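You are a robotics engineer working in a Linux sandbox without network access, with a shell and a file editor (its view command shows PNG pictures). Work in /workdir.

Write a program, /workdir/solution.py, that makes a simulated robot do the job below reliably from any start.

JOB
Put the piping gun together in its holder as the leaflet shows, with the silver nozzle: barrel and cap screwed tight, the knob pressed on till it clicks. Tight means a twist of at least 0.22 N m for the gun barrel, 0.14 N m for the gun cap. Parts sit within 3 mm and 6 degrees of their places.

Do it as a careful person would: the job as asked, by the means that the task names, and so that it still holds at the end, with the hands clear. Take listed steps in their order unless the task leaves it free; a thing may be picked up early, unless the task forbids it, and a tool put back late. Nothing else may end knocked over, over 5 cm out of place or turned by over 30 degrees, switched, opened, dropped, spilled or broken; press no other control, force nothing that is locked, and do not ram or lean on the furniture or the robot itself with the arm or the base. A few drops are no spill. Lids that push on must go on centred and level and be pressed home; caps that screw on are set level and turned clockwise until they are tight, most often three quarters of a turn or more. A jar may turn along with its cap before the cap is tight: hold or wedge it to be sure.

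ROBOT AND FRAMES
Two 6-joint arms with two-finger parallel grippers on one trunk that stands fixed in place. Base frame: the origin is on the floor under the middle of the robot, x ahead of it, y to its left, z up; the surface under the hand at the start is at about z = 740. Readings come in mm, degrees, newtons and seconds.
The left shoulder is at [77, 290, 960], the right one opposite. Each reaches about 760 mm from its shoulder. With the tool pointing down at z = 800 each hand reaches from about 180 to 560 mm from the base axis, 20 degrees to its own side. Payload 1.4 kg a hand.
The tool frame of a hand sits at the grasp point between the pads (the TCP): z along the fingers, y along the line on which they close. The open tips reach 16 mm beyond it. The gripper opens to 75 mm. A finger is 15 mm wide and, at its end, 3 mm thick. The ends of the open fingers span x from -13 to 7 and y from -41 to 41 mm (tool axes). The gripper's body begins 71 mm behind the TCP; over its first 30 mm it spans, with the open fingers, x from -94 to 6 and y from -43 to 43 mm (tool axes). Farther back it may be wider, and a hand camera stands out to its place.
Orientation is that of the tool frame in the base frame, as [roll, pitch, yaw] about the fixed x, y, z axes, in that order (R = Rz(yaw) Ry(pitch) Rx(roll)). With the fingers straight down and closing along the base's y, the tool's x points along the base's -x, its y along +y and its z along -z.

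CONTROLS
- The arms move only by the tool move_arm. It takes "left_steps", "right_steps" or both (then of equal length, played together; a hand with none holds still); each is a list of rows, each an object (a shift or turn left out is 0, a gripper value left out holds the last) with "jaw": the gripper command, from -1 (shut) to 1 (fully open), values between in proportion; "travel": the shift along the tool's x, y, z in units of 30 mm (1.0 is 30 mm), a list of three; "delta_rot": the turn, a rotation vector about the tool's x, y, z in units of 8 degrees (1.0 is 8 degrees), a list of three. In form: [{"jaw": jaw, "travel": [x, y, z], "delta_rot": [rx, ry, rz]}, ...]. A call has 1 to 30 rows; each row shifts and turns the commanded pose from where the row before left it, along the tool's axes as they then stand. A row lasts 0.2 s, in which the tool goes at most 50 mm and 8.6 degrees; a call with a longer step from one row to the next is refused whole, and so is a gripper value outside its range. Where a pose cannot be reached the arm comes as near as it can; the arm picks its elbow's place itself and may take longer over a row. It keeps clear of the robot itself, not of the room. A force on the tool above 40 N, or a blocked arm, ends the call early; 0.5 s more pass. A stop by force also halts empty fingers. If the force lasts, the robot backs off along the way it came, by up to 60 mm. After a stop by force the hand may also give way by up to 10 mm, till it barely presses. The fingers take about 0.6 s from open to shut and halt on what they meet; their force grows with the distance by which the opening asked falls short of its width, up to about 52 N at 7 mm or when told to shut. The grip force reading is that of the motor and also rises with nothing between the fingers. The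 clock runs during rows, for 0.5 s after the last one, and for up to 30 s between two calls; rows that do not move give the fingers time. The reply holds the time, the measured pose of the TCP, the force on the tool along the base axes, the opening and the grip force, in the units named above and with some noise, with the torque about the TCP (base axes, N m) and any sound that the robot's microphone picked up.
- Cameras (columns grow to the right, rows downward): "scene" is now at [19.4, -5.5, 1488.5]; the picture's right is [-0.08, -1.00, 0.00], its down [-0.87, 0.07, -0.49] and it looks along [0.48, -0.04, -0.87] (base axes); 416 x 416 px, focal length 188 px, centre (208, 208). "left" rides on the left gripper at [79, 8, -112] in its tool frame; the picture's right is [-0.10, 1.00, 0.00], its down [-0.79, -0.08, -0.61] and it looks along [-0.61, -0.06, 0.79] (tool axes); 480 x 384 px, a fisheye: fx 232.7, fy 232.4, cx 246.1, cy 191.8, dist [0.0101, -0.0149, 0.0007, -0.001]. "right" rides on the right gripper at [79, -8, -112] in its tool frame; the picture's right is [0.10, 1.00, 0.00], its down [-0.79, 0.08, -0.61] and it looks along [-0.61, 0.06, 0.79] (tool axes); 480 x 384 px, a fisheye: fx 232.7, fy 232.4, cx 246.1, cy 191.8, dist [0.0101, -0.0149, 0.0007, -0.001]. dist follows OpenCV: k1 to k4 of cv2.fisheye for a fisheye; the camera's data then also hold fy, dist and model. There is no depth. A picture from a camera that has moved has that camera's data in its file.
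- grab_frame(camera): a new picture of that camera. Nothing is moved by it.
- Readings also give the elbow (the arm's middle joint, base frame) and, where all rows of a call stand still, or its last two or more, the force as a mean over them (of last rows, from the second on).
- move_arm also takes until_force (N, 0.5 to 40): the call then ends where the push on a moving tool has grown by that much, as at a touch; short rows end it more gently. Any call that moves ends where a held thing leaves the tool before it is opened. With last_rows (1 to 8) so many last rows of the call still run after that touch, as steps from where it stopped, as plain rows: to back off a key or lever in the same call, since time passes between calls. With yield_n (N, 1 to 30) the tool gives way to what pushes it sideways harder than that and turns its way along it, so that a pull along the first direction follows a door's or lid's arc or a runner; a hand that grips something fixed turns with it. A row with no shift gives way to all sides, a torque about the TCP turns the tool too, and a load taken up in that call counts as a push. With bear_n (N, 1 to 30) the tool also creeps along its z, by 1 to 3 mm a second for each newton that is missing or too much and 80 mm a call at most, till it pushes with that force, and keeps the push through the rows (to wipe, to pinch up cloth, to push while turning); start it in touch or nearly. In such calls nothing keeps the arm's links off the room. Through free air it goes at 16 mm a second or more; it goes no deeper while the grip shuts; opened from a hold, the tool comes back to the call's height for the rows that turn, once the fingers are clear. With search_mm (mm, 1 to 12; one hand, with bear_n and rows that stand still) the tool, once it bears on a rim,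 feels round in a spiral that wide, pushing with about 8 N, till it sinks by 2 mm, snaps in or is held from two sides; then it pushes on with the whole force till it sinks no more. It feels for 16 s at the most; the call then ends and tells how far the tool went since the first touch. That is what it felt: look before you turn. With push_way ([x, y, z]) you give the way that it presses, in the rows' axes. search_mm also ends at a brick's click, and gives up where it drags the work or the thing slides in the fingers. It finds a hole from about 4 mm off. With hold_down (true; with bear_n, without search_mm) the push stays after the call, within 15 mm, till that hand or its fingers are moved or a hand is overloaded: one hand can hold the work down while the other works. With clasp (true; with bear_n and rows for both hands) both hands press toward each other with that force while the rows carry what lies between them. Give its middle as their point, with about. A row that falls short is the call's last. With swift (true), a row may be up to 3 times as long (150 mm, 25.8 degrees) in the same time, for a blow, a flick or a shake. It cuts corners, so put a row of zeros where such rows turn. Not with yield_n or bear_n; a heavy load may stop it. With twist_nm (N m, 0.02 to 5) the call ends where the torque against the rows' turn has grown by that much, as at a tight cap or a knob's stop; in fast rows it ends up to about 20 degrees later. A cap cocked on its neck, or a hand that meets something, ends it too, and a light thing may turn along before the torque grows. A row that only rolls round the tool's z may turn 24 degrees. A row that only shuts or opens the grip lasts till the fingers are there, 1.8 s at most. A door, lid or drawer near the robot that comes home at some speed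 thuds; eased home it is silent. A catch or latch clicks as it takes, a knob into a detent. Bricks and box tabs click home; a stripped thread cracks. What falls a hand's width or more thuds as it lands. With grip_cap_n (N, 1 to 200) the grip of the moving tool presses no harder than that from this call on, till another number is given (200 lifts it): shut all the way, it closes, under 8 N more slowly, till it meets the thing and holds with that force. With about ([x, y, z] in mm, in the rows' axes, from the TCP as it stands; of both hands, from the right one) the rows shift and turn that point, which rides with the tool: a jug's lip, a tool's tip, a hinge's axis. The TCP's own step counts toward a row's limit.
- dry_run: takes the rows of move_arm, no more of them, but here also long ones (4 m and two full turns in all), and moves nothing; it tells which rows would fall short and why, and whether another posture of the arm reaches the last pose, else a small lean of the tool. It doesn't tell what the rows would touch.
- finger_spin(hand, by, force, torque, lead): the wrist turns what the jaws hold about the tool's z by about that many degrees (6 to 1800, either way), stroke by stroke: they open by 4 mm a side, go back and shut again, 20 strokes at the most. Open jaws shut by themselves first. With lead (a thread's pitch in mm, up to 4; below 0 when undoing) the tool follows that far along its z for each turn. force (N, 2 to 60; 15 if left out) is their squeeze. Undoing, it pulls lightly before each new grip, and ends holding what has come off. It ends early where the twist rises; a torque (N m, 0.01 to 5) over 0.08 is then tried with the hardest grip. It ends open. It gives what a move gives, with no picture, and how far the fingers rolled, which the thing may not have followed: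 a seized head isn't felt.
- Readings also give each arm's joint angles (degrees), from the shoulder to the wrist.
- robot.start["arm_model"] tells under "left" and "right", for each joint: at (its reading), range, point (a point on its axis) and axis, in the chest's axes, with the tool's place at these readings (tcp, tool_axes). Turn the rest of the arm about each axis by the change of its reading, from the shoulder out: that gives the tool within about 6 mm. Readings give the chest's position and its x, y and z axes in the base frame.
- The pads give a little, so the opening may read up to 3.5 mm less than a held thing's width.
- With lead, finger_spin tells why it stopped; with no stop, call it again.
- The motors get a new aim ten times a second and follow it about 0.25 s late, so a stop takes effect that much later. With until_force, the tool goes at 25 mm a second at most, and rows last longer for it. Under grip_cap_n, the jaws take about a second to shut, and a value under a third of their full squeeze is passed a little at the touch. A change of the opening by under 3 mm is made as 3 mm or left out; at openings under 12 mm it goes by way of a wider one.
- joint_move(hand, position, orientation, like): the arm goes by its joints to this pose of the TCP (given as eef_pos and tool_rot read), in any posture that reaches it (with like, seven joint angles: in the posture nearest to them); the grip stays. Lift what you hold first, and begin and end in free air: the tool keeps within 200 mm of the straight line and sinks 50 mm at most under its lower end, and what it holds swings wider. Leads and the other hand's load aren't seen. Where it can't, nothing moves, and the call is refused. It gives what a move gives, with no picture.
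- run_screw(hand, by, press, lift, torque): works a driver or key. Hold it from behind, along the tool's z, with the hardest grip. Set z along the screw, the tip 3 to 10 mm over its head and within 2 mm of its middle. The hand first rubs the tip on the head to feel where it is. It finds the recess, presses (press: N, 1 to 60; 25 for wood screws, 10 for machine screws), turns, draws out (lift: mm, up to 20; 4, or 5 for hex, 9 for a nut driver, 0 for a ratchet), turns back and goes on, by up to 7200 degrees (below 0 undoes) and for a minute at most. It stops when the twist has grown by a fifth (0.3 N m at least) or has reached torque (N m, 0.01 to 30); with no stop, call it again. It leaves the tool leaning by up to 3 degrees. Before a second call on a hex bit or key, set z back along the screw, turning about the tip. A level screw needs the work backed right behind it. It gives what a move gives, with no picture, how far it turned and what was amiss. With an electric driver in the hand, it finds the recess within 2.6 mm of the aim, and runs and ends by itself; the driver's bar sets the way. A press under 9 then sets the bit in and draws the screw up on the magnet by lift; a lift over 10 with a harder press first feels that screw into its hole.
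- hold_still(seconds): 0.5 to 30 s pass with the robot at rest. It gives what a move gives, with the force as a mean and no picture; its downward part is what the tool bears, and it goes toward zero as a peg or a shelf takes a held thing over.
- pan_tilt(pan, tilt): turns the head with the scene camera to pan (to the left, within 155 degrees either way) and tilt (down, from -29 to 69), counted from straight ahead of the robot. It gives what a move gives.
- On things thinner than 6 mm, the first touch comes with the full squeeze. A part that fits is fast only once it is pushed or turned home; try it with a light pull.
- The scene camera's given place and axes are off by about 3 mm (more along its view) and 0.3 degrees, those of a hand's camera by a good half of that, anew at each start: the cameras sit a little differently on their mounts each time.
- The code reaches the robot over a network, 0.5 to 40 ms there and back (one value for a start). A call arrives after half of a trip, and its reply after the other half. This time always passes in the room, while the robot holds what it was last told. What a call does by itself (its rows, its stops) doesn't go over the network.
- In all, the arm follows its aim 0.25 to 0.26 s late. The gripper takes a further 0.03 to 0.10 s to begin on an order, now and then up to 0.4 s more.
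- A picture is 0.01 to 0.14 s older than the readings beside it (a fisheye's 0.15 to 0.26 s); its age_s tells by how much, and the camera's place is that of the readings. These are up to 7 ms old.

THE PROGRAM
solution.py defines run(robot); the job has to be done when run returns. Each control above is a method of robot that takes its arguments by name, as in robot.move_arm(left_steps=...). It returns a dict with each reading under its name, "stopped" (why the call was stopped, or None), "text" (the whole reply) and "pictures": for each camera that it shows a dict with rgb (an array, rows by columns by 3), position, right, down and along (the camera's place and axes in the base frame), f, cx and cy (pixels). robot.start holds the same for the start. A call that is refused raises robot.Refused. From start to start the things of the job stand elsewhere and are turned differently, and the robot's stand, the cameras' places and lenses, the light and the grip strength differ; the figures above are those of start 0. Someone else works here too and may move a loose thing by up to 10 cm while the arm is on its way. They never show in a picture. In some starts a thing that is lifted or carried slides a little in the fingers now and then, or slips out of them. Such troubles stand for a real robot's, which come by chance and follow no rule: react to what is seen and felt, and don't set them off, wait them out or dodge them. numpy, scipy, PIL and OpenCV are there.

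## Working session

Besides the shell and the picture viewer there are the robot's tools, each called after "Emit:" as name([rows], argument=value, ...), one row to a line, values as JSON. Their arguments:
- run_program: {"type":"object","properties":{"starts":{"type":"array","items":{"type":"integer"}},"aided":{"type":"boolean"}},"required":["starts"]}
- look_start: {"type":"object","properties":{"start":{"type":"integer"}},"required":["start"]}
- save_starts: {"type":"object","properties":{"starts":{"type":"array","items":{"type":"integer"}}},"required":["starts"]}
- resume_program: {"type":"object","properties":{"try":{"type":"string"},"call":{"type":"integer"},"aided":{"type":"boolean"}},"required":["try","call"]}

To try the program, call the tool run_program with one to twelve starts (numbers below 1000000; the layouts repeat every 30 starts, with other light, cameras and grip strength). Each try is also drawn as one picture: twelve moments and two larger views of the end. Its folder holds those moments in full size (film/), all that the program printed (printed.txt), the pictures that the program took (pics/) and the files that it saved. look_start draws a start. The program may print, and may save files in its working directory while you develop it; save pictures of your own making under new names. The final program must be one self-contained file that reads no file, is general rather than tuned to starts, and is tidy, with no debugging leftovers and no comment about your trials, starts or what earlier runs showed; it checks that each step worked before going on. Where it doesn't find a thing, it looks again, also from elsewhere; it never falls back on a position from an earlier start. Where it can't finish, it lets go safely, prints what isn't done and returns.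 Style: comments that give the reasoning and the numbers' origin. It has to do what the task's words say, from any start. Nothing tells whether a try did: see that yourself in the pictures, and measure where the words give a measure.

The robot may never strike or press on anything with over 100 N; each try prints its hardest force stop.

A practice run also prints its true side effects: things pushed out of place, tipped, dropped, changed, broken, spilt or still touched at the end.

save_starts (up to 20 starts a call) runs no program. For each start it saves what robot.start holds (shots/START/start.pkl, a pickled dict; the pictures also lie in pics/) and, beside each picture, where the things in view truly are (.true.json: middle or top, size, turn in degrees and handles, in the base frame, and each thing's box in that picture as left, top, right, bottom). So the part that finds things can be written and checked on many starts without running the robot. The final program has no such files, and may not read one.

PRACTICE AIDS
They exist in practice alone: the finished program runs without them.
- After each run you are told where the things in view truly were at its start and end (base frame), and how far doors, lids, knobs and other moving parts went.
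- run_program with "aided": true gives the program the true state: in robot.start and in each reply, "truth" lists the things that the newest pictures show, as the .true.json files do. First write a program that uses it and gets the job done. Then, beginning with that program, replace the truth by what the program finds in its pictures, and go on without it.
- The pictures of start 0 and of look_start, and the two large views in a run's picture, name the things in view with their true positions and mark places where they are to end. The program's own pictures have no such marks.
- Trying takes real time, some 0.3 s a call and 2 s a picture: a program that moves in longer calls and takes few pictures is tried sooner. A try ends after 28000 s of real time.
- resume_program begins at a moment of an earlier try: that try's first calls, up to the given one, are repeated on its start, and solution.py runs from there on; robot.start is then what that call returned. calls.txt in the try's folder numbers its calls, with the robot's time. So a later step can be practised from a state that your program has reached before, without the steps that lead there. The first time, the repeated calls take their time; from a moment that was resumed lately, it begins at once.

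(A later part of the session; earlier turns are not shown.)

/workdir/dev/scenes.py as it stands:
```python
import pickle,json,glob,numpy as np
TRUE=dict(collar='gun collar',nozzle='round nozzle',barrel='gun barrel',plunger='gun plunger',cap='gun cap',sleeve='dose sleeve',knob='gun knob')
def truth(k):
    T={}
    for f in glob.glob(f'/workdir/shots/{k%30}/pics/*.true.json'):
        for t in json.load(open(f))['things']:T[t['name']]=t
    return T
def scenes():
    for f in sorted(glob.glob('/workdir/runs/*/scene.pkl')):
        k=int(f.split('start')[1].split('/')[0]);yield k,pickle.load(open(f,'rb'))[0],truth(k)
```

```bash
cd /workdir && cat src/50_arm.py src/70_bench.py
```

```text
# ---------------------------------------------------------------- one arm

STIFFNESS = np.radians([80, 80, 80, 10, 10, 10])     # N m a degree: torque over lag in a push
# What the motors do not see: give under the hand's weight (degrees a mm of lever), and gear play.
SAG = np.array([0, .11, 0, .44, .6, 0]) / 100
PLAY = np.array([.13, .03, .02, 0, .05, .06])
TRAIL, SOFT = 4., .4                 # a sinking tool trails by 4 mm; each mm more presses with 0.4 N
PINCH = np.array([1., 0., 9.])       # middle of the pads' bearing area, in the tool's frame


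def ease(rows):
    """Shares of a move, row by row, that starts and ends gently and tops at 1 / rows a row."""
    count = int(rows * np.pi / 2) + 1
    return (1 - np.cos(np.pi * np.arange(1, count + 1) / count)) / 2


class Trouble(Exception):
    """A step did not work."""


class Calibration:
    """Where the hand truly is for given joint angles: a Kalman filter fed with views of the holder.

    Its state: the joints' zero errors, their errors that change from posture to posture, the
    shoulder's misplacement and the hand camera's.
    """
    DRIFT = np.array([.05, .04, .04, .08, .08, .06])

    def __init__(self, side, mount):
        self.side, self.mount, self.shoulder = side, mount, shift(SHOULDER * [1, side, 1])
        self.state = np.zeros(24)
        self.state[[1, 16]] = .5, -.8          # the arm's root leans under its weight
        self.doubt = spread(.5, .5, .5, 3, 1, 4, *self.DRIFT, 12, 8, 4, .4, .5, .3,
                            1.5, 1.5, 1.5, .15, .15, .15)

    def allow_for(self, holder, doubt):
        """All is measured from the holder, so an error in its place is one more of the shoulder."""
        A = adjoint(inverse(self.shoulder) @ holder)
        self.doubt[12:18, 12:18] += A @ doubt @ A.T

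    def age(self, travel):
        keep = np.ones(24)
        keep[6:12] = np.exp(-travel / 12)      # 12 degrees on, the posture counts as a new one
        self.state *= keep
        self.doubt *= np.outer(keep, keep)
        self.doubt[6:12, 6:12] += spread(*self.DRIFT) * (1 - keep[6] ** 2)

    def root(self):
        return self.shoulder @ motion(self.state[12:18]) @ inverse(self.shoulder)

    def errors(self, q):
        weight = carry(forward(self.side, q), (-40, 0, -90))     # the hand's centre of mass
        levers = -np.degrees(jacobian(self.side, q, weight)[..., 2, :])
        return self.state[:6] + self.state[6:12] + SAG * levers

    def links(self, q):
        root = self.root()
        return [root @ F for F in links(self.side, q + self.errors(q))]

    def tool(self, q):
        return self.links(q)[-1]

    def angles(self, tool):
        q = joint_angles(self.side, inverse(self.root()) @ tool)
        return q - self.errors(q - self.state[:6])

    def lens(self):
        return self.mount @ motion(self.state[18:])

    def camera(self, q):
        """The camera's pose, and how it shifts and turns, in its own axes, with the state."""
        q = q + self.errors(q)
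        T = forward(self.side, q) @ self.lens()
        J = np.kron(np.eye(2), T[:3, :3].T) @ jacobian(self.side, q, T[:3, 3])
        return self.root() @ T, np.hstack([J, J, adjoint(inverse(T) @ self.shoulder), np.eye(6)])

    def camera_doubt(self, q):
        J = self.camera(q)[1]
        return J @ self.doubt @ J.T + spread(.15, .15, .15, .03, .03, .03)

    def learn(self, q, camera, information):
        noise = np.linalg.inv(information + 1e-4 * np.eye(6)) + spread(.15, .15, .15, .03, .03, .03)
        before = self.state.copy()
        for _ in range(3):
            T, J = self.camera(q)
            gain = self.doubt @ J.T @ np.linalg.inv(J @ self.doubt @ J.T + noise)
            self.state = before + gain @ (amounts(inverse(T) @ camera) + J @ (self.state - before))
        self.doubt -= gain @ J @ self.doubt


class Arm:
    def __init__(self, robot, name):
        self.robot, self.name, self.side = robot, name, SIDE[name]
        self.reply = robot.start
        self.motors = joint_angles(self.side, self.read_pose())
        self.q, self.aim = self.motors.copy(), self.motors.copy()
        self.aim_known = False
        self.model = Calibration(self.side, inverse(self.read_pose())
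                                 @ camera_pose(robot.start["pictures"][name]))
        self.holds = None                      # the part in the fingers
        self.taken = self.held = None          # its pose in the tool's frame, at the grip and now
        self.span = 0.                         # its width between the pads
        self.mishaps = []                      # postures in which something went wrong
        self.heard = ""                        # the sounds during its moves

    def reading(self, what):
        return self.reply[f"{self.name}_{what}"]

    def read_pose(self):
        R = Rotation.from_euler("xyz", self.reading("tool_rot"), degrees=True).as_matrix()
        return frame(R, self.reading("eef_pos"))

    def take_in(self, pose):
        """The pose is read finer than the joints are, so the angles are worked out from it."""
        self.motors = joint_angles(self.side, pose)
        q = np.clip(self.q, self.motors - PLAY, self.motors + PLAY)
        self.model.age(np.abs(q - self.q).max())
        self.q = q

    @property
    def tool(self):
        return self.model.tool(self.q)

    @property
    def width(self):
        return self.reading("width")

    def spans(self, width):
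        """Whether the shut fingers stand that wide; the pads give by up to 3.5 mm."""
        return abs(self.width - width) < 5

    @property
    def load(self):
        """The pose of the held part."""
        return self.tool @ self.held

    def play(self, aims, width=None, **options):
        """Sends joint aims as rows. Rows count from the last aim, so that is kept track of."""
        rows, path = [], [self.aim]
        for aim, w in zip(aims, np.broadcast_to(width, len(aims))):
            x = amounts(inverse(forward(self.side, path[-1])) @ forward(self.side, aim))
            parts = int(max(norm(x[:3]) / 47, norm(x[3:]) / 8.3)) + 1      # a row's limits: 50, 8.6
            for q in np.linspace(path[-1], aim, parts + 1)[1:]:
                x = amounts(inverse(forward(self.side, path[-1])) @ forward(self.side, q))
                rows.append({"travel": list(x[:3] / 30), "delta_rot": list(x[3:] / 8)})
                if w is not None:
                    rows[-1]["jaw"] = float(np.clip(w / 37.5 - 1, -1, 1))
                path.append(q)
        for first in range(0, len(rows), 30):
            self.reply = self.robot.move_arm(**{f"{self.name}_steps": rows[first:first + 30]}, **options)
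            self.take_in(self.read_pose())
            self.heard += self.reply.get("heard", "")
            self.aim = path[min(first + 30, len(rows))]
            stop = self.reply["stopped"] or next((key for key in self.reply if "out of reach" in key), None)
            if stop:
                self.aim, self.aim_known = self.motors.copy(), False
                raise Trouble(stop)

    def anchor(self):
        """In free air: sets the aim outright, at the start and after a stop has shifted it."""
        if not self.aim_known:
            self.aim = self.motors.copy()
            self.reply = self.robot.joint_move(
                hand=self.name, position=self.reading("eef_pos"),
                orientation=self.reading("tool_rot"), like=self.reading("joint angles"))
            self.take_in(self.read_pose())
            self.aim_known = True

    def glide(self, stops, speed=45, width=None):
        """Goes through joint postures, easing in and out of each; speed in mm (or 1/5.5 degree) a row."""
        aims = [self.aim]
        for stop in stops:
            T = forward(self.side, np.linspace(aims[-1], stop, 9))
            steps = np.array([amounts(step) for step in inverse(T[:-1]) @ T[1:]])
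            size = 8 * max(norm(steps[:, :3]).max(), 5.5 * norm(steps[:, 3:]).max())
            aims += list(aims[-1] + np.outer(ease(size / speed), stop - aims[-1]))
        self.play(aims[1:] + aims[-1:], width)

    def follow(self, tools, lead=0, **options):
        """One row for each pose; lead is added to the joints' aims."""
        path = self.model.angles(tools)
        if joint_room(path).min() < -1:
            raise Trouble("the way is out of the arm's reach")
        self.play(path + lead, **options)

    def slide(self, tool, speed=20, **options):
        """Goes straight to a pose near by."""
        here = self.tool
        x = amounts(inverse(here) @ tool)
        shares = ease(max(norm(x[:3]), 5.5 * norm(x[3:])) / speed)
        self.follow(np.array([here @ motion(x * s) for s in shares]),
                    np.outer(1 - shares, self.aim - self.q), **options)

    def push(self, way, rows=1):
        """Shifts the aim, and so keeps the lead that it has over the tool."""
        self.follow(shift(np.linspace(0, way, rows + 1)[1:]) @ self.model.tool(self.aim))

    def miss(self, tool, point):
        """By how much a point of the tool falls short of where that pose would have it."""
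        return carry(tool, point) - carry(self.tool, point)

    def lead(self, point):
        return self.miss(self.model.tool(self.aim), point)

    def settle(self, tool, within, height, tries=8):
        """Friction leaves the pads 1 mm aside and 4 mm off in height; this adds the miss to the aim."""
        for _ in range(tries):
            miss = self.miss(tool, PINCH)
            if norm(miss[:2]) < within and abs(miss[2]) < height:
                return
            # Friction alone shows as 3 N upward, and takes a lead of 13 mm, at the most.
            if self.reading("contact_force")[2] > 4.5 or norm(self.lead(PINCH)) > 18:
                if norm(miss) > 5:
                    raise Trouble("the hand meets something")
                return self.relax()
            self.push(miss * (.7, .7, .9))

    def give(self, force, point, torque=(0, 0, 0)):
        """The joint offsets with which the soft arm exerts a force (N) and a torque (N m)."""
        J = jacobian(self.side, self.q, carry(forward(self.side, self.q), point))
        return (np.degrees(J[:3].T @ force) / 1000 + J[3:].T @ torque) / STIFFNESS

    def sink(self, tool, point, creep, force):
        """Goes down toward a pose until the tool bears with that force.

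        While more than creep is left, it takes small steps and steers the point. It tells the height
        that was left when the point was last within 4 mm of its line.
        """
        trim, left = self.lead(point) * (1, 1, 0), np.inf
        level = self.lead(point)[2] - self.miss(tool, point)[2]
        while True:
            miss = self.miss(tool, point)
            gap, push = -miss[2], SOFT * (-miss[2] - level - TRAIL)
            left = gap if norm(miss[:2]) < 4 else left
            deflected = gap < creep and norm(miss[:2]) > 5       # it is sliding down the outside
            if push >= force or gap < -12 or deflected:
                return left
            if gap > creep or norm(miss[:2]) > 1.5:
                trim += miss * (.5, .5, 0)
            touches = push > .6
            step = 3.5 if touches else 1.5 if gap > creep else np.clip(gap - 3, 2.5, 14)
            level -= step
            # An aim far beyond a touch would also push sideways; that part of it goes in as a force.
            ahead = min(gap - level, TRAIL + (0 if touches else step))
            heights = gap - ahead + (0 if touches else np.linspace(step, 0, int(step / 5) + 2)[1:])
            self.follow(shift(trim + np.outer(heights, Z)) @ tool,
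                        self.give(-Z * SOFT * (gap - level - ahead), point))

    def rub(self, radius):
        """Circles twice while it keeps pushing, so that a part on a rim finds its way in."""
        angles = np.linspace(0, 4 * np.pi, 17)
        ways = np.c_[np.cos(angles), np.sin(angles), 0 * angles] * radius
        self.follow(shift(np.vstack([ways, 0 * Z])) @ self.model.tool(self.aim))

    def relax(self):
        self.play(np.linspace(self.aim, self.q, 3 + int(norm(self.lead(PINCH)) / 20))[1:])

    def rise(self, height):
        """Straight up, as far as the arm reaches."""
        tools = shift(np.outer(np.linspace(height, 0, 5, endpoint=False), Z)) @ self.tool
        reached = joint_room(self.model.angles(tools)) > 0
        if reached.any():
            self.slide(tools[reached.argmax()])

    def close(self, squeeze):
        self.play([self.aim] * (6 if squeeze > 8 else 25), 0, grip_cap_n=squeeze)    # slow under 8 N

    def open(self, width):
        self.relax()
        self.play([self.aim] * 3, width, grip_cap_n=200)

    def look(self):
        # The arm is 0.25 s late and the picture as old again, so it would show the arm still moving.
        self.reply = self.robot.hold_still(seconds=.5)
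        if any("leant on" in key for key in self.reply):
            raise Trouble("the arm leans on something")
        picture = Picture(self.robot.grab_frame(camera=self.name)["pictures"][self.name])
        self.take_in(picture.pose @ inverse(self.model.mount))
        picture.pose = self.model.camera(self.q)[0]
        picture.hide_fingers(picture.pose @ inverse(self.model.mount), self.width)
        return picture


# ---------------------------------------------------------------- free space

# Balls (x, y, z, radius) in the tool's frame. A finger's y counts outward from its pad.
FINGER_BALLS = np.array([(6, 1.5, 15, 1.5), (-1, 1.5, 15, 1.5), (3, 2, 6, 4), (-7, 2, 5, 4),
                         (1, 3, -6, 6), (-14, 3, -6, 6), (-1, 5, -22, 8), (-23, 5, -22, 9),
                         (-5, 11, -48, 13), (-26, 11, -46, 13), (-46, 11, -56, 13),
                         (-78, 10, -68, 14)], float)
BODY_BALLS = np.array([(x, y, -87, 18) for x in (-78, -55, -33, -10) for y in (-27, 0, 27)]
                      + [(-84, y, -72, 17) for y in (-28, 0, 28)]
                      + [(-44, 0, z, 47) for z in (-125, -165, -205)]
                      + [(20, 0, -130, 22), (52, 0, -128, 20)], float)
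CAMERA_RADIUS = 24
# The forearm, and the motor that juts out from the wrist, by the link whose frame they are in.
ARM_BALLS = {2: np.array([(x, 0, 60, 45) for x in (105, 175, 245)]), 3: np.array([(68, 0, -74, 50)])}
# The robot's own body: the head's mast, and the slab on which the arms stand.
MAST, SLAB = (shift(0, 0, 1120), (40, 40, 380), True), (shift(0, 0, 825), (175, 425, 25), False)
UPPER_ARM_RADIUS = 44
# The hand as dry_run keeps it off the upper arm and the slab's core: as though wide open, 4 mm to spare.
CORE = SLAB[0], (150, 425, 25), False
GUARD = np.array([(x, s * y, z, r) for s in (-1, 1) for x, y, z, r in (
    (0, 38, 8, 24), (-15, 30, -33, 45), (-3, 47, -53, 33), (-83, 51, -60, 33), (-47, 36, -55, 45),
    (-44, 0, -98, 63), (-44, 0, -165, 55), (88, 0, -121, 30))], float)


def finger_balls(width):
    return np.vstack([(FINGER_BALLS + [0, width / 2, 0, 0]) * [1, s, 1, 1] for s in (-1, 1)])


def distance_from(points, pose, half, is_round):
    """From a box or an upright cylinder; below 0 inside it."""
    P = np.abs(carry(inverse(pose), points))
    if is_round:
        P[..., 0], P[..., 1] = np.hypot(P[..., 0], P[..., 1]), 0
    return norm(np.maximum(P - half, 0)) + np.minimum((P - half).max(-1), 0)


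class Bench:
    """Where things are: the known ones by name and pose, all else as two maps of covered ground."""

    def __init__(self):
        self.places = {}
        self.open_cells = None       # cells of the map on which a part may lie
        self.tall = None             # cells that something tall covers
        self.foreign = np.zeros(MAP_SIZE, bool)      # cells next to the mill's small parts
        self.clutter = []            # (distance to the nearest covered cell, height)
        self.rng = np.random.default_rng(0)

    def map_table(self, top, covered):
        # Only the leaflets and the mill's body are over 130 mm across both ways.
        tall = cv2.morphologyEx(covered.astype(np.uint8), cv2.MORPH_OPEN, np.ones((33, 33)))
        self.tall = ndimage.binary_dilation(tall, iterations=4) & covered
        self.open_cells = top & ~self.tall

    def map_clutter(self, low):
        # The nozzle block and the mill's small parts are some 40 mm high, the leaflets 270.
        self.clutter = [(ndimage.distance_transform_edt(~cells) * MAP_CELL, TABLE + height)
                        for cells, height in ((low, 42), (self.tall, 270)) if cells.any()]

    def fence_off(self):
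        """What lies far out to begin with is the mill's, whose crank could pass for a fallen nozzle."""
        far = norm(map_cells() - self.places["holder"][:2, 3]) > 410
        for aside, _ in self.clutter:
            self.foreign |= far & (aside < 40)

    def free_spots(self, name, wanted):
        """Three bare places of the table, well apart and as near as may be to the wanted one."""
        spots = map_cells()[ndimage.binary_erosion(self.open_cells, iterations=18)]
        room = self.gaps(np.c_[spots, np.full(len(spots), TABLE + 10)], name) - length_of(name) / 2
        merit = np.minimum(room, 80) - norm(spots - wanted) / 5
        found = []
        for _ in range(3):
            found.append(spots[merit.argmax()])
            merit[norm(spots - found[-1]) < 70] = -np.inf
        return found

    def distances(self, points):
        """name: the distance of each point from that thing."""
        found = {"table": points[..., 2] - TABLE}
        for k, (aside, top) in enumerate(self.clutter):
            found[k] = np.hypot(on_map(aside, points), np.maximum(points[..., 2] - top, 0))
        blocks = [(name, pose @ shift(centre), half, is_round) for name, pose in self.places.items()
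                  for centre, half, is_round in SHAPES[name].blocks]
        for name, *block in blocks + [("robot", *MAST), ("robot", *SLAB)]:
            found[name] = np.minimum(found.get(name, np.inf), distance_from(points, *block))
        return found

    def gaps(self, points, name):
        """The distance of each point from all that stands on the table but the named part."""
        return np.min([d for n, d in self.distances(points).items() if n not in (name, "table")], 0)

    def view_gap(self, eyes, target, name):
        """By how much the lines of sight to a point clear all but the named part."""
        return self.gaps(np.linspace(eyes, target, 24)[:-4], name).min(0)

    def room(self, arm, q, width, near=(), load=None):
        """The arm's clearance in each posture. Fingers and load may touch the things in near."""
        frames = arm.model.links(q)
        close = [finger_balls(width)]
        if load is not None:
            name, held = load
            for centre, (r, _, h), _ in SHAPES[name].blocks:
                for z in np.linspace(-h, h, int(h / 10) + 2):
                    ring = np.c_[hexagon(r * np.sqrt(3)), np.full(6, z)] + centre
                    close.append(np.c_[carry(held, ring), np.full(6, 2)])
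        close = np.vstack(close)
        balls = np.vstack([close, BODY_BALLS, [*carry(arm.model.mount, -10 * Z), CAMERA_RADIUS]])
        groups = {-1: balls, **ARM_BALLS}
        points = np.concatenate([carry(frames[k], group[:, :3]) for k, group in groups.items()], -2)
        radii = np.vstack(list(groups.values()))[:, 3]
        gaps = [(distance - radii)[..., len(close) if name in near else 0:]
                for name, distance in self.distances(points).items()]
        # The robot keeps clear of itself by its own readings, which want only a quarter of the margin.
        frames = links(arm.side, q)
        own = carry(inverse(frames[1]) @ frames[-1], GUARD[:, :3])
        own[..., 2] -= np.clip(own[..., 2], 0, UPPER_ARM)
        own = np.minimum(norm(own) - UPPER_ARM_RADIUS,
                         distance_from(carry(frames[-1], GUARD[:, :3]), *CORE))
        return np.min([gap.min(-1) for gap in gaps + [4 * (own - GUARD[:, 3])]], 0)

    def costs(self, arm, tools, rise, width, near=(), load=None, least=2):
        """How awkward it is to work at each of these poses, coming down by rise; inf if impossible."""
        q = np.array([arm.model.angles(shift(0, 0, z) @ tools)
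                      for z in np.linspace(0, rise, int(np.ceil(rise / 30)) + 1)])
        reach, cost = joint_room(q).min(0), np.full(len(tools), np.inf)
        ok = reach > 3
        if ok.any():
            q = q[:, ok]
            room = self.room(arm, q, width, near, load).min(0)
            cost[ok] = np.where(room < least, np.inf,
                                2 * ramp(reach[ok], 18, 3) ** 2 + 4 * ramp(room, least + 22, least) ** 2
                                + (q[0, :, 5] / 90) ** 2 + ((q[0, :, 4] - 90) / 45) ** 2
                                + ramp(q[0, :, 0], 30, 70)       # reaching across the robot's middle
                                + sum(2 * ramp(norm(q[0] - bad), 30, 10) for bad in arm.mishaps))
        return cost

    def route(self, arm, goal, width):
        """Postures that lead to the goal with room to spare: the shortest way over a random roadmap."""
        load = (arm.holds, arm.held) if arm.holds else None
        ends = np.array([arm.q, goal])
        tools, ends_room = arm.model.tool(ends), self.room(arm, ends, width, load=load)
        # Stops on the way: above or behind either end, drawn in from it toward the shoulder, and
        # between the two with the arm raised.
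        rng = self.rng
        rise = rng.uniform(10, 150, (40, 1, 1))
        inward = (SHOULDER * [1, arm.side, 1] - tools[:, :3, 3]) * (1, 1, 0)
        drawn = shift(rng.uniform(0, .5, (20, 1, 1)) * inward + rng.uniform(0, 90, (20, 1, 1)) * Z) @ tools
        lifted = (shift(rise * Z) @ tools @ shift(-rise * Z * rng.uniform(0, 2, (40, 1, 1)) ** 2)
                  @ turn(1, -rise[..., 0] * rng.uniform(0, .15, (40, 1))))
        between = ends[0] + rng.uniform(-.1, 1.1, (120, 1)) * (goal - ends[0]) + rng.uniform(
            0, 1, (120, 1)) * rng.normal((0, -20, -5, 0, 0, 0), (10, 10, 14, 18, 12, 12), (120, 6))
        near_ends = arm.model.angles(np.vstack([shift(rise[:8] * Z) @ tools, lifted, drawn]))
        stops = np.vstack([near_ends.reshape(-1, 6), between])
        stops = stops[joint_room(stops) > 2]

        for margin, slope, tries in ((25, .25, 250), (12, .1, 500), (4, 0, 2500)):
            def is_free(q):
                # Near an end that has less room than the margin, as much as it has will do.
                away = norm(arm.model.tool(q)[:, None, :3, 3] - tools[:, :3, 3])
                need = np.minimum((ends_room - 1 + slope * away).min(-1), margin)
                return self.room(arm, q, width, load=load) >= need

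            nodes = np.vstack([ends, stops[is_free(stops)]])
            length = norm((nodes[:, None] - nodes) * (1, 1, 1, .8, .6, .5)) + 12    # 12 for a halt
            tested = set()
            for _ in range(tries):
                total, before = csgraph.dijkstra(length, indices=1, return_predecessors=True)
                if total[0] > 1e4:
                    break
                path = [0]
                while path[-1] != 1:
                    path.append(before[path[-1]])
                for a, b in zip(path, path[1:]):
                    count = int(np.abs(nodes[a] - nodes[b]).max() / 1.5) + 2
                    if (a, b) not in tested and not is_free(np.linspace(nodes[a], nodes[b], count)).all():
                        length[a, b] = length[b, a] = 1e5
                        break
                    tested.add((a, b))
                else:
                    return nodes[path[1:]]
        raise Trouble("no free way for the arm")
```

```bash
cd /workdir && cat /tmp/pl.py; cat exp/dropgun.py; cat exp/res.py; cat build.sh; ls dev exp; cat dev/offjob.py
```

```text
import sys;sys.path.insert(0,'/workdir/dev')
from offjob import *
import time
j=restore(None,'057_start371',425);D=pickle.load(open('/workdir/runs/057_start371/log.pkl','rb'))
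for n in(398,437,):
    f=[f for f in D['log'] if f['kind']=='fit' and f['n']==n][0];j.places.clear();j.places.update(f['others']);pose=j.places['plunger']=f['guess']
    print({k:middle_of(k,v).round().tolist() for k,v in j.places.items()})
    t=time.time();print('direct',j.direct_grip('plunger',pose));g=j.choose_grip('plunger');print(g.arm.name,g.hold,(inverse(pose)@g.tool).round(2),time.time()-t)
    for p in j.parkings(g.arm,'plunger',inverse(g.tool)@pose):print(middle_of('plunger',p).round(),'tilt %.0f head %.0f'%(angle_between(p[:3,2],Z),heading(p[:3,2])),bool(j.direct_grip('plunger',p)))
for x,y in((400,-170),(400,170),(330,-200),(500,-200)):
    print(x,y,[(int(heading(w[:3,2])),int(bool(j.direct_grip('plunger',shift(x,y,0)@w)))) for w in resting_poses('plunger',30)[1:]])

# ======== experiment: drop each part once, close to the gun
_put_on=Job.put_on
DROPPED={'collar'}
def put_on_drop(s,arm):
    name=arm.holds
    if name in DROPPED:return _put_on(s,arm)
    DROPPED.add(name);rng=np.random.default_rng(int(abs(arm.q).sum()*1000))
    part=PARTS[name];tools,cost=s.approaches(arm,name,arm.held)
    if cost.min()==np.inf:return _put_on(s,arm)
    a=rng.uniform(0,6.28);r=rng.uniform(0,25)
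    s.travel(arm,shift(r*np.cos(a),r*np.sin(a),part.clear+20-part.rest)@tools[cost.argmin()])
    say('DROP',name,(inverse(s.places['holder'])@arm.load)[:3,3].round(),'r',r)
    arm.play([arm.aim]*4,opening(name,6),grip_cap_n=200)
    raise Trouble('test drop of the %s at %.0f'%(name,r))
Job.put_on=put_on_drop
def assemble(self):
        self.first_survey()
        for arm in self.arms:
            self.calibrate(arm)
        for name in PARTS:
            for attempt in range(5):
                try:
                    if attempt:
                        self.recover(name)
                    self.add(name)
                    print(f"The {name} is in place.")
                    break
                except (Trouble, self.robot.Refused) as trouble:
                    print(f"Trouble: {trouble}.")
            else:
                raise Trouble(f"the {name} could not be fitted")
Job.assemble=assemble


def run(robot):
    job = Job(robot)
    for step in (job.assemble, job.withdraw):
        try:
            step()
        except Exception as trouble:         # whatever ends the job, the hands are to get clear
            print(f"Stopped: {trouble}.")
    left = job.missing()
    print(f"Not done: {', '.join(left)}." if left else "The piping gun is put together.")


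def run(robot):
    for r, n in CASES:
        t = float([l for l in open(f'/workdir/runs/{r}/calls.txt') if l.startswith(f'{n} ')][0].split()[1])
        if abs(t - robot.start['t']) < .3:
            break
    job = restore(robot, r, n)
    for name in job.missing()[:1]:
        for attempt in range(9):
            try:
                if attempt:
                    job.recover(name)
                job.add(name)
                print(f"The {name} is in place.")
                break
            except (Trouble, robot.Refused) as trouble:
                print(f"Trouble: {trouble}.")
    job.withdraw()
CASES=[('045_start310',107)]
#!/bin/bash
# usage: build.sh [exp file | final]
cd /workdir
cat src/[1-8]*.py dev/show.py > dev/lib.py
if [ "$1" = final ]; then cat src/*.py > solution.py
elif [ -n "$1" ]; then cat src/[0-8]*.py $1 dev/show.py dev/hooks.py > solution.py
else cat src/*.py dev/show.py dev/hooks.py > solution.py; fi
python -c "import solution"
dev:
G.pkl
ba0.py
cal1.py
cal2.py
cal3.py
cal4.py
cal5.py
cal6.py
cal7.py
cal8.py
core0.py
e1.py
e2.py
e3.py
ed.py
fing.py
fits.py
fits2.py
g.pkl
hooks.py
inhand.py
lib.py
lib_old.py
mkrec.py
mkscene.py
mont.py
moves.py
off.py
offjob.py
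plot.py
rows.pkl
scenes.py
seg.py
show.py
sinks.py
steps.py
t7.py
t_bar.py
t_bias.py
t_coh.py
t_col.py
t_dbg.py
t_depth.py
t_dims.py
t_empty.py
t_empty2.py
t_feas.py
t_feas2.py
t_fence.py
t_load.py
t_load2.py
t_mouth.py
t_moves.py
t_nb.py
t_noz.py
t_open.py
t_park.py
t_plan.py
t_press.py
t_press2.py
t_rec.py
t_rec2.py
t_rec3.py
t_rec4.py
t_refit.py
t_refit2.py
t_route.py
t_route2.py
t_route3.py
t_scene.py
t_self.py
t_self2.py
t_self3.py
t_self4.py
t_self5.py
t_self6.py
t_self7.py
t_self8.py
t_survey.py
t_sv2.py
t_tab.py
t_tmp.py
t_upt.py
t_why2.py
t_wrist.py
v_rec.py
v_true.py
vis0.py
why.py

exp:
common.py
drop.py
dropgun.py
e10.py
e11.py
e12.py
e13.py
e30.py
e31.py
e4.py
e5.py
e6.py
e7.py
e8.py
e9.py
nudge.py
probe.py
res.py
two.py
upt.py
wrist.py
import sys;sys.path.insert(0,'/workdir/dev');sys.path.insert(0,'/workdir')
import solution as S
from solution import *
from scenes import truth,scenes
S.say=lambda *a:None
class Fake:
    def __init__(s,d):s.d=d
    def pan_tilt(s,**k):pass
    def grab_frame(s,camera):return {'pictures':{'scene':s.d}}
def job_for(d):
    j=restore(Fake(d),'021_start0',34);j.bench=Bench();j.places=j.bench.places;j.done=[]
    for a in j.arms:a.q=PARKED.copy();a.anchor=lambda:None;a.glide=lambda *a,**k:None;a.model.state[:]=0
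    j.first_survey();return j
def alljobs():
    try:return pickle.load(open('/tmp/jobs.pkl','rb'))
    except Exception:pass
    out={}
    for k,d,T in scenes():
        j=job_for(d);out[k%30]=(dict(j.bench.__dict__),T)
    pickle.dump(out,open('/tmp/jobs.pkl','wb'));return out
def quick(b):
    j=restore(None,'021_start0',34);j.bench.__dict__.update(b);j.bench.places=j.places=dict(b['places']);j.done=[]
    for a in j.arms:a.q=PARKED.copy();a.model.state[:]=0
    return j
from builtins import print
```

```bash
cd /workdir && cat dev/hooks.py; cat dev/show.py; cat dev/t_rec4.py; cat dev/v_rec.py; cat /tmp/p.py; cat dev/ed.py
```

```text
# ======== dev hooks
import pickle,time,os,zlib
np.set_printoptions(precision=2,suppress=True,linewidth=220)
LOG=[];PICS={};CUR={'n':0,'t':0,'arm':None,'truth':None}
TRUE=dict(collar='gun collar',nozzle='round nozzle',barrel='gun barrel',plunger='gun plunger',cap='gun cap',sleeve='dose sleeve',knob='gun knob')
import builtins
def say(*a):
    with open('dbg.txt','a') as f:builtins.print('[%d %.0f]'%(CUR['n'],CUR['t']),*[('%.2f'%x if isinstance(x,float) else x) for x in a],file=f)
def print(*a):
    say('PRINT',*a)
    if 'in place' not in str(a[0]):builtins.print(CUR['n'],*a)
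class Spy:
    def __init__(s,r): s._r=r;s.start=r.start;s.Refused=r.Refused
    def __getattr__(s,k):
        f=getattr(s._r,k)
        def g(**kw):
            r=f(**kw);CUR['n']+=1;CUR['t']=r.get('t',CUR['t'])
            if k=='grab_frame':CUR['truth']=r.get('truth');CUR['pic']=r['pictures'][kw['camera']];PICS[CUR['n']]=dict(CUR['pic'],truth=CUR['truth'],camera=kw['camera'])
            x={a:b for a,b in r.items() if not a.startswith(('left_','right_','chest','head','right joints','left joints')) and a not in('t','text','pictures','truth','stopped','taken')}
            if k=='dry_run':pass
            elif x or r.get('stopped'):say('!!',k,r.get('stopped'),x)
            elif k=='move_arm' and not r['text'].startswith('t:'):say('!! text',r['text'].split('\nt:')[0][:300])
            return r
        return g
def truth_of(name):
    t=CUR['truth'];t=t['things'] if isinstance(t,dict) and 'things' in t else t
    for x in t or ():
        if x['name']==TRUE.get(name):return '%s yaw %s tilt %s'%(x['centre'],x['yaw'],x['tilt'])
    return ''
_fit=Picture.fit
def fit(s,name,guess,doubt,others,*a,**k):
    f=_fit(s,name,guess,doubt,others,*a,**k)
    if s.dist is not None:
        d=amounts(inverse(guess)@f.pose)
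        if not CUR.get('quiet'):say('  fit',name,f.score,'d',d,'mid',middle_of(name,f.pose).round(1),'tilt %.1f'%angle_between(f.pose[:3,2],Z),truth_of(name))
        LOG.append(dict(kind='fit',n=CUR['n'],name=name,guess=guess,doubt=doubt,others=dict(others),pose=f.pose,score=f.score,cam=s.pose,usable=zlib.compress(s.usable.tobytes())))
    return f
Picture.fit=fit
_play=Arm.play
def play(s,aims,width=None,**k):
    try:_play(s,aims,width,**k)
    finally:
        T=s.load if s.holds else s.tool@shift(PINCH);H=CUR.get('job') and CUR['job'].places.get('holder')
        LOG.append(dict(kind='move',n=CUR['n'],t=CUR['t'],arm=s.name,q=s.q,aim=s.aim,tool=s.tool,holds=s.holds,held=s.held,F=s.reading('contact_force'),M=s.reading('wrist_torque'),w=s.width))
        if H is not None and H is not False and s.holds and norm((inverse(H)@T)[:2,3])<15:
            L=inverse(H)@T;e=s.lead(s.held[:3,3])
            say('   .',s.holds,L[:3,3].round(1),'tilt',np.degrees(L[:2,2]).round(1),'spin %.1f'%heading(L[:3,0]),'lead',e.round(1),'F',s.reading('contact_force'),'Mz',s.reading('wrist_torque')[2],'w',s.width,s.reading('grip_force'))
Arm.play=play
def traced(cls,names):
    for n in names:
        if hasattr(cls,n):
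            def mk(f,n):
                def g(s,*a,**k):
                    say('>',n,*[x.name if isinstance(x,Arm) else x for x in a if isinstance(x,(str,Arm,int,float))])
                    if n=='add':snap()
                    try:
                        r=f(s,*a,**k)
                        if isinstance(r,(bool,np.bool_)):say('<',n,r)
                        if n=='stroke':say('<',n,*r)
                        return r
                    except Trouble as e:say('<',n,'TROUBLE',e);raise
                return g
            setattr(cls,n,mk(getattr(cls,n),n))
traced(Job,'first_survey survey calibrate inspect find pick put_on put_down let_go fasten stroke press confirm recover add make_room'.split());traced(Arm,['rub'])
_match=Colours.match
def match(s,name,pose,tint,reach=12):
    r=_match(s,name,pose,tint,reach)
    return r
Colours.match=match
_rec=Job.recognise
def rec(s,pic,name,target):
    LOG.append(dict(kind='rec',n=CUR['n'],name=name,target=target,places=dict(s.places),done=list(s.done),cam=pic.pose,usable=zlib.compress(pic.usable.tobytes())))
    CUR['quiet']=True
    try:r=_rec(s,pic,name,target)
    finally:CUR['quiet']=False
    say('  recognise',name,*(['None'] if r is None else [middle_of(name,r).round(1),'tilt %.0f head %.0f'%(angle_between(r[:3,2],Z),heading(r[:3,2]))]),'truth',truth_of(name));return r
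Job.recognise=rec
_ta=Colours.table_around
def ta(s,name,pose):
    r=_ta(s,name,pose);say('  around',r,'overlap',s.match(name,pose,s.tint(name),reach=1)[0]);return r
Colours.table_around=ta
_tw=Job.twist
def tw(s,arm):
    t=_tw(s,arm);say('   twist',t,'Mz',arm.reading('wrist_torque')[2],'yaw %.1f'%heading(arm.tool[:3,1]),'lag %.1f'%wrap(heading(arm.tool[:3,1])-heading(arm.model.tool(arm.aim)[:3,1])),carry(inverse(s.places['holder'])@arm.tool,PINCH).round(1),arm.reading('contact_force'),arm.width,arm.reading('grip_force'));return t
Job.twist=tw
_sink=Arm.sink
def sink(s,tool,point,creep,force):
    g=_sink(s,tool,point,creep,force);m=-s.miss(tool,point);c=s.model.camera(s.q)[0][:3,3]-carry(s.tool,point);c=unit(c*[1,1,0])
    say('  sink',s.holds,s.name,'gap',g,'away %.2f side %.2f'%(-m@c,m@np.cross(Z,c)),'pitch %.0f'%angle_between(s.tool[:3,2],-Z),'Fz',s.reading('contact_force')[2]);return g
Arm.sink=sink
_ml=Job.measure_load
def ml(s,arm,pic):
    h=arm.held;_ml(s,arm,pic);d=amounts(shift(-PINCH)@arm.held@inverse(h)@shift(PINCH));say('  load',arm.holds,'moved',d.round(1),'SLID' if norm(d[:3])>2.5 or norm(d[3:])>3 else '')
Job.measure_load=ml
def snap(tag=''):
    j=CUR['job'];say('SNAP',tag)
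    pickle.dump(dict(job={k:v for k,v in j.__dict__.items() if k not in('robot','arms','bench','places')},bench=j.bench.__dict__,arms=[{**{k:v for k,v in a.__dict__.items() if k not in('robot','model','reply')},'reply':{k:v for k,v in a.reply.items() if k!='pictures'},'model':a.model.__dict__} for a in j.arms]),open('snap%d.pkl'%CUR['n'],'wb'))
def restore(robot,run,n):
    d=pickle.load(open('/workdir/runs/%s/snap%d.pkl'%(run,n),'rb'));j=Job.__new__(Job);j.eyes=[];j.__dict__.update(d['job']);j.robot=robot;j.bench=Bench();j.bench.__dict__.update(d['bench']);j.places=j.bench.places;j.arms=[]
    for x in d['arms']:
        a=Arm.__new__(Arm);a.mishaps=[];a.heard="";a.span=0;a.__dict__.update(x);a.robot=robot;a.model=Calibration.__new__(Calibration);a.model.__dict__.update(x['model']);j.arms.append(a)
    CUR['job']=j;CUR['n']=n;return j
_init=Job.__init__
def init(s,r):_init(s,r);CUR['job']=s
Job.__init__=init
_run=run
def run(robot):
    t0=time.process_time()
    try:_run(Spy(robot))
    finally:
        say('cpu',time.process_time()-t0);j=CUR['job']
        pickle.dump(dict(log=LOG,pics=PICS,bench=j.bench.__dict__,models=[a.model.__dict__ for a in j.arms]),open('log.pkl','wb'))
def draw(pic,items,others={},scale=3,box=None,gamma=.75,dots=True):
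    im=(255*(np.clip(pic.rgb[...,::-1],0,255)/255)**gamma).astype('u1');im=cv2.resize(im,None,fx=scale,fy=scale,interpolation=cv2.INTER_CUBIC);U=[np.zeros((0,2))]
    for (name,T),col in zip(items,[(0,255,0),(0,255,255),(255,0,0),(0,0,255)]*5):
        P=pic.in_sight(name,T,others)[0];uv=(pic.pixels(carry(T,P))+.5)*scale-.5;U.append(uv)
        for u in uv[::2] if dots else ():cv2.circle(im,tuple(np.round(u*16).astype(int)),10,col,-1,cv2.LINE_AA,4)
    if box:
        U=np.vstack(U);c=((U.min(0)+U.max(0))/2 if len(U) else np.array([240,100])*scale).astype(int);b=int(box*scale);im=cv2.copyMakeBorder(im,b,b,b,b,0);im=im[c[1]+b//2:c[1]+b//2+b,c[0]+b//2:c[0]+b//2+b]
    return im
# t_rec4.py name[,name] [-v] [-there] [run filter]: re-run recognise on /tmp/rec
import os;os.environ['OMP_NUM_THREADS']=os.environ['OPENBLAS_NUM_THREADS']='1'
import sys,pickle,zlib,time;sys.path.insert(0,'/workdir/dev')
exec("from %s import *"%os.environ.get("LIB","lib"))
from multiprocessing import Pool
cv2.setNumThreads(1);np.set_printoptions(precision=0,suppress=True)
def setup(x):
    j=Job.__new__(Job);j.bench=Bench();j.bench.open_cells=x['open']
    if x['foreign'] is not None:j.bench.foreign=x['foreign']
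    j.places=j.bench.places;j.places.update(x['places']);j.done=x['done']
    p=Picture(x['pic']);p.pose=x['cam'];p.usable=np.frombuffer(zlib.decompress(x['usable']),'u1').reshape(p.usable.shape)
    return j,p
def is_there(x):return x['truth'] is not None and norm(np.array(x['truth']['centre'])-x['target'])<70
def one(i):
    x=C[i];j,p=setup(x);name,t=x['name'],x['truth'];t0=time.process_time()
    try:q=j.recognise(p,name,x['target'])
    except Trouble:q=None
    if q is None:k='miss' if is_there(x) else 'none'
    else:k='ok' if t and norm(middle_of(name,q)-t['centre'])<16 and (abs(angle_between(q[:3,2],Z)-t['tilt'])<8 or name=='sleeve') else 'WRONG'
    return k,q,time.process_time()-t0
if __name__=='__main__':
  F=[a for a in sys.argv[2:] if a[0]!='-']
  for name in sys.argv[1].split(','):
    C=[x for x in pickle.load(open(f'/tmp/rec/{name}.pkl','rb')) if (not F or any(f in x['run'] for f in F)) and ('-there' not in sys.argv or is_there(x))]
    if '-odd' in sys.argv:C=[x for x in C if not(is_there(x) and abs(x['truth']['tilt']-(90 if name=='barrel' else 0))<5 and x['truth']['centre'][2]<812 and name!='barrel')]
    with Pool(2) as P:R=P.map(one,range(len(C)),1)
    stat={}
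    for x,(k,q,dt) in zip(C,R):
        stat[k]=stat.get(k,0)+1;t=x['truth']
        if '-v' in sys.argv or k not in('ok','none') and '-q' not in sys.argv:print(x['run'].replace('_start','.'),x['n'],k,*([] if q is None else [middle_of(name,q),'tilt %.0f head %.0f'%(angle_between(q[:3,2],Z),heading(q[:3,2]))]),t and (t['centre'],t['tilt']),flush=True)
    print(name,sorted(stat.items()),'%.1fs'%np.mean([r[2] for r in R]));pickle.dump(R,open(f'/tmp/rec/last_{name}.pkl','wb'))
# v_rec.py name run:n,n ... : draws what recognise gives now
import sys;sys.path.insert(0,'/workdir/dev')
from t_rec4 import *
from plot import grid as G
name=sys.argv[1];C=pickle.load(open(f'/tmp/rec/{name}.pkl','rb'));ims=[]
for a in sys.argv[2:]:
  r,ns=a.split(':')
  for n in map(int,ns.split(',')):
    x=[x for x in C if x['run']==r.replace('.','_start') and x['n']==n][0];j,p=setup(x)
    J=[];_j=Job.judge
    def jd(s,*a,**k):
        o=_j(s,*a,**k);J.append(o);return o
    Job.judge=jd;q=j.recognise(p,name,x['target']);Job.judge=_j
    m,f,o=best(J);c=p.pixels(middle_of(name,f.pose if q is None else q))
    im=draw(p,[(name,f.pose if q is None else q)],{},2.5);im=cv2.copyMakeBorder(im,150,150,150,150,0);u,v=np.clip(c*2.5,0,(1199,959)).astype(int);im=im[v:v+300,u:u+300].copy()
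    cv2.putText(im,'%s %d %s m%.2f s%.2f o%.2f'%(r,n,'-' if q is None else '+',m,f.score,o),(4,16),0,.45,(0,255,255),1);ims.append(im)
G(ims,min(5,len(ims)))
# p.py RUN:n,n,... [box] : pictures by call number
import sys,pickle,cv2,numpy as np
ims=[]
box=(130,40,370,260)
for a in sys.argv[1:]:
    if a[0]=='@':box=tuple(map(int,a[1:].split(',')));continue
    r,ns=a.split(':');D=pickle.load(open('/workdir/runs/%s/log.pkl'%r.replace('.','_start'),'rb'))
    ks=np.array([k for k,v in D['pics'].items() if v['camera']!='scene'])
    for n in map(int,ns.split(',')):
        k=ks[np.abs(ks-n).argmin()]
        im=D['pics'][k]['rgb'][box[1]:box[3],box[0]:box[2],::-1];z=330/im.shape[1]
        im=cv2.resize((255*(im/255)**.8).astype('u1'),None,fx=z,fy=z,interpolation=cv2.INTER_CUBIC)
        cv2.putText(im,'%s %d'%(r,k),(4,16),0,.55,(0,255,255),1);ims.append(im)
n=4
while len(ims)%n:ims.append(0*ims[0])
cv2.imwrite('/workdir/v/a.png',np.vstack([np.hstack(ims[k:k+n]) for k in range(0,len(ims),n)]))
def sub(f,a,b,c=1):
    f='/workdir/'+(f if '/' in f else [x for x in __import__('glob').glob('src/%s*'%f,root_dir='/workdir')][0])
    s=open(f).read();assert s.count(a)>=1,(f,a);open(f,'w').write(s.replace(a,b) if c==0 else s.replace(a,b,c))
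def between(f,a,b,new):
    f='/workdir/'+(f if '/' in f else [x for x in __import__('glob').glob('src/%s*'%f,root_dir='/workdir')][0])
    s=open(f).read();i=s.index(a);j=s.index(b,i) if b else len(s);open(f,'w').write(s[:i]+new+s[j:])
```

```bash
cd /workdir && grep -E "^\[[0-9]+ [0-9]+\] (>|<|PRINT|DROP|  recog|  load)" runs/057_start371/dbg.txt | awk '/DROP plunger/{f=1} f' | cut -c1-170 | head -90; ls runs/057_start371/snap*
```

```text
[347 558] DROP plunger [ 21.   8. 167.] r 23.07
[348 560] < put_on TROUBLE test drop of the plunger at 23
[348 560] < add TROUBLE test drop of the plunger at 23
[348 560] PRINT Trouble: test drop of the plunger at 23.
[348 560] > recover plunger
[352 565] > add plunger
[352 565] > confirm plunger 61.50
[358 571] < confirm False
[358 571] > find plunger
[358 571] > survey
[361 578] > inspect plunger
[364 585]   recognise plunger [565.4  46.2 751.3] tilt 95 head 21 truth 
[367 590]   recognise plunger [565.5  47.  751.3] tilt 95 head 22 truth 
[367 590] < inspect True
[367 590] > pick plunger
[380 607] < pick TROUBLE the fingers have not got the plunger
[380 607] < add TROUBLE the fingers have not got the plunger
[380 607] PRINT Trouble: the fingers have not got the plunger.
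[380 607] > recover plunger
[383 610] > add plunger
[383 610] > find plunger
[383 610] > survey
[386 618] > inspect plunger
[389 626]   recognise plunger [576.9  22.3 751.4] tilt 95 head 32 truth 
[393 640]   recognise plunger [577.5  23.6 751.3] tilt 95 head 34 truth 
[393 640] < inspect True
[393 640] > pick plunger
[410 668]   load plunger moved [-0.1 -0.7  1.  -0.2 -0.  -0.4] 
[410 668] > put_on right
[410 668] > put_down right
[413 673]   load plunger moved [0.  0.1 0.1 0.1 0.3 0.2] 
[419 678] > let_go right
[422 682] < put_on TROUBLE the plunger has to be taken anew
[422 682] < add TROUBLE the plunger has to be taken anew
[422 682] PRINT Trouble: the plunger has to be taken anew.
[422 682] > recover plunger
[425 685] > add plunger
[425 685] > find plunger
[425 685] > survey
[428 690] > inspect plunger
[431 696]   recognise plunger [ 369.2 -175.1  751.5] tilt 95 head 24 truth 
[434 700]   recognise plunger [ 368.6 -174.9  751. ] tilt 95 head 24 truth 
[434 700] < inspect True
[434 700] > pick plunger
[446 716]   load plunger moved [ 0.5 -0.4  1.   0.1  0.1  0.1] 
[446 716] > put_on right
[446 716] > put_down right
[449 719]   load plunger moved [-0.2 -0.1  0.2 -0.   0.  -0. ] 
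[455 724] > let_go right
[458 728] < put_on TROUBLE the plunger has to be taken anew
[458 728] < add TROUBLE the plunger has to be taken anew
[458 728] PRINT Trouble: the plunger has to be taken anew.
[458 728] > recover plunger
[461 732] > add plunger
[461 732] > find plunger
[461 732] > survey
[464 737] > inspect plunger
[467 741]   recognise plunger [ 370.7 -293.2  751.3] tilt 95 head 29 truth 
[470 746]   recognise plunger [ 369.5 -293.3  751.1] tilt 95 head 29 truth 
[470 746] < inspect True
[470 746] > pick plunger
[485 763]   load plunger moved [-0.5 -0.5  1.5 -0.   0.1 -0. ] 
[485 763] > put_on right
[485 763] > put_down right
[488 767]   load plunger moved [0.  0.1 0.3 0.  0.1 0. ] 
[494 772] > let_go right
[497 776] < put_on TROUBLE the plunger has to be taken anew
[497 776] < add TROUBLE the plunger has to be taken anew
[497 776] PRINT Trouble: the plunger has to be taken anew.
[497 776] PRINT Stopped: the plunger could not be fitted.
[497 776] > recover plunger
[501 783] PRINT Not done: plunger, cap, sleeve, knob.
runs/057_start371/snap116.pkl
runs/057_start371/snap121.pkl
runs/057_start371/snap149.pkl
runs/057_start371/snap329.pkl
runs/057_start371/snap352.pkl
runs/057_start371/snap383.pkl
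runs/057_start371/snap425.pkl
runs/057_start371/snap45.pkl
runs/057_start371/snap461.pkl
runs/057_start371/snap92.pkl
```

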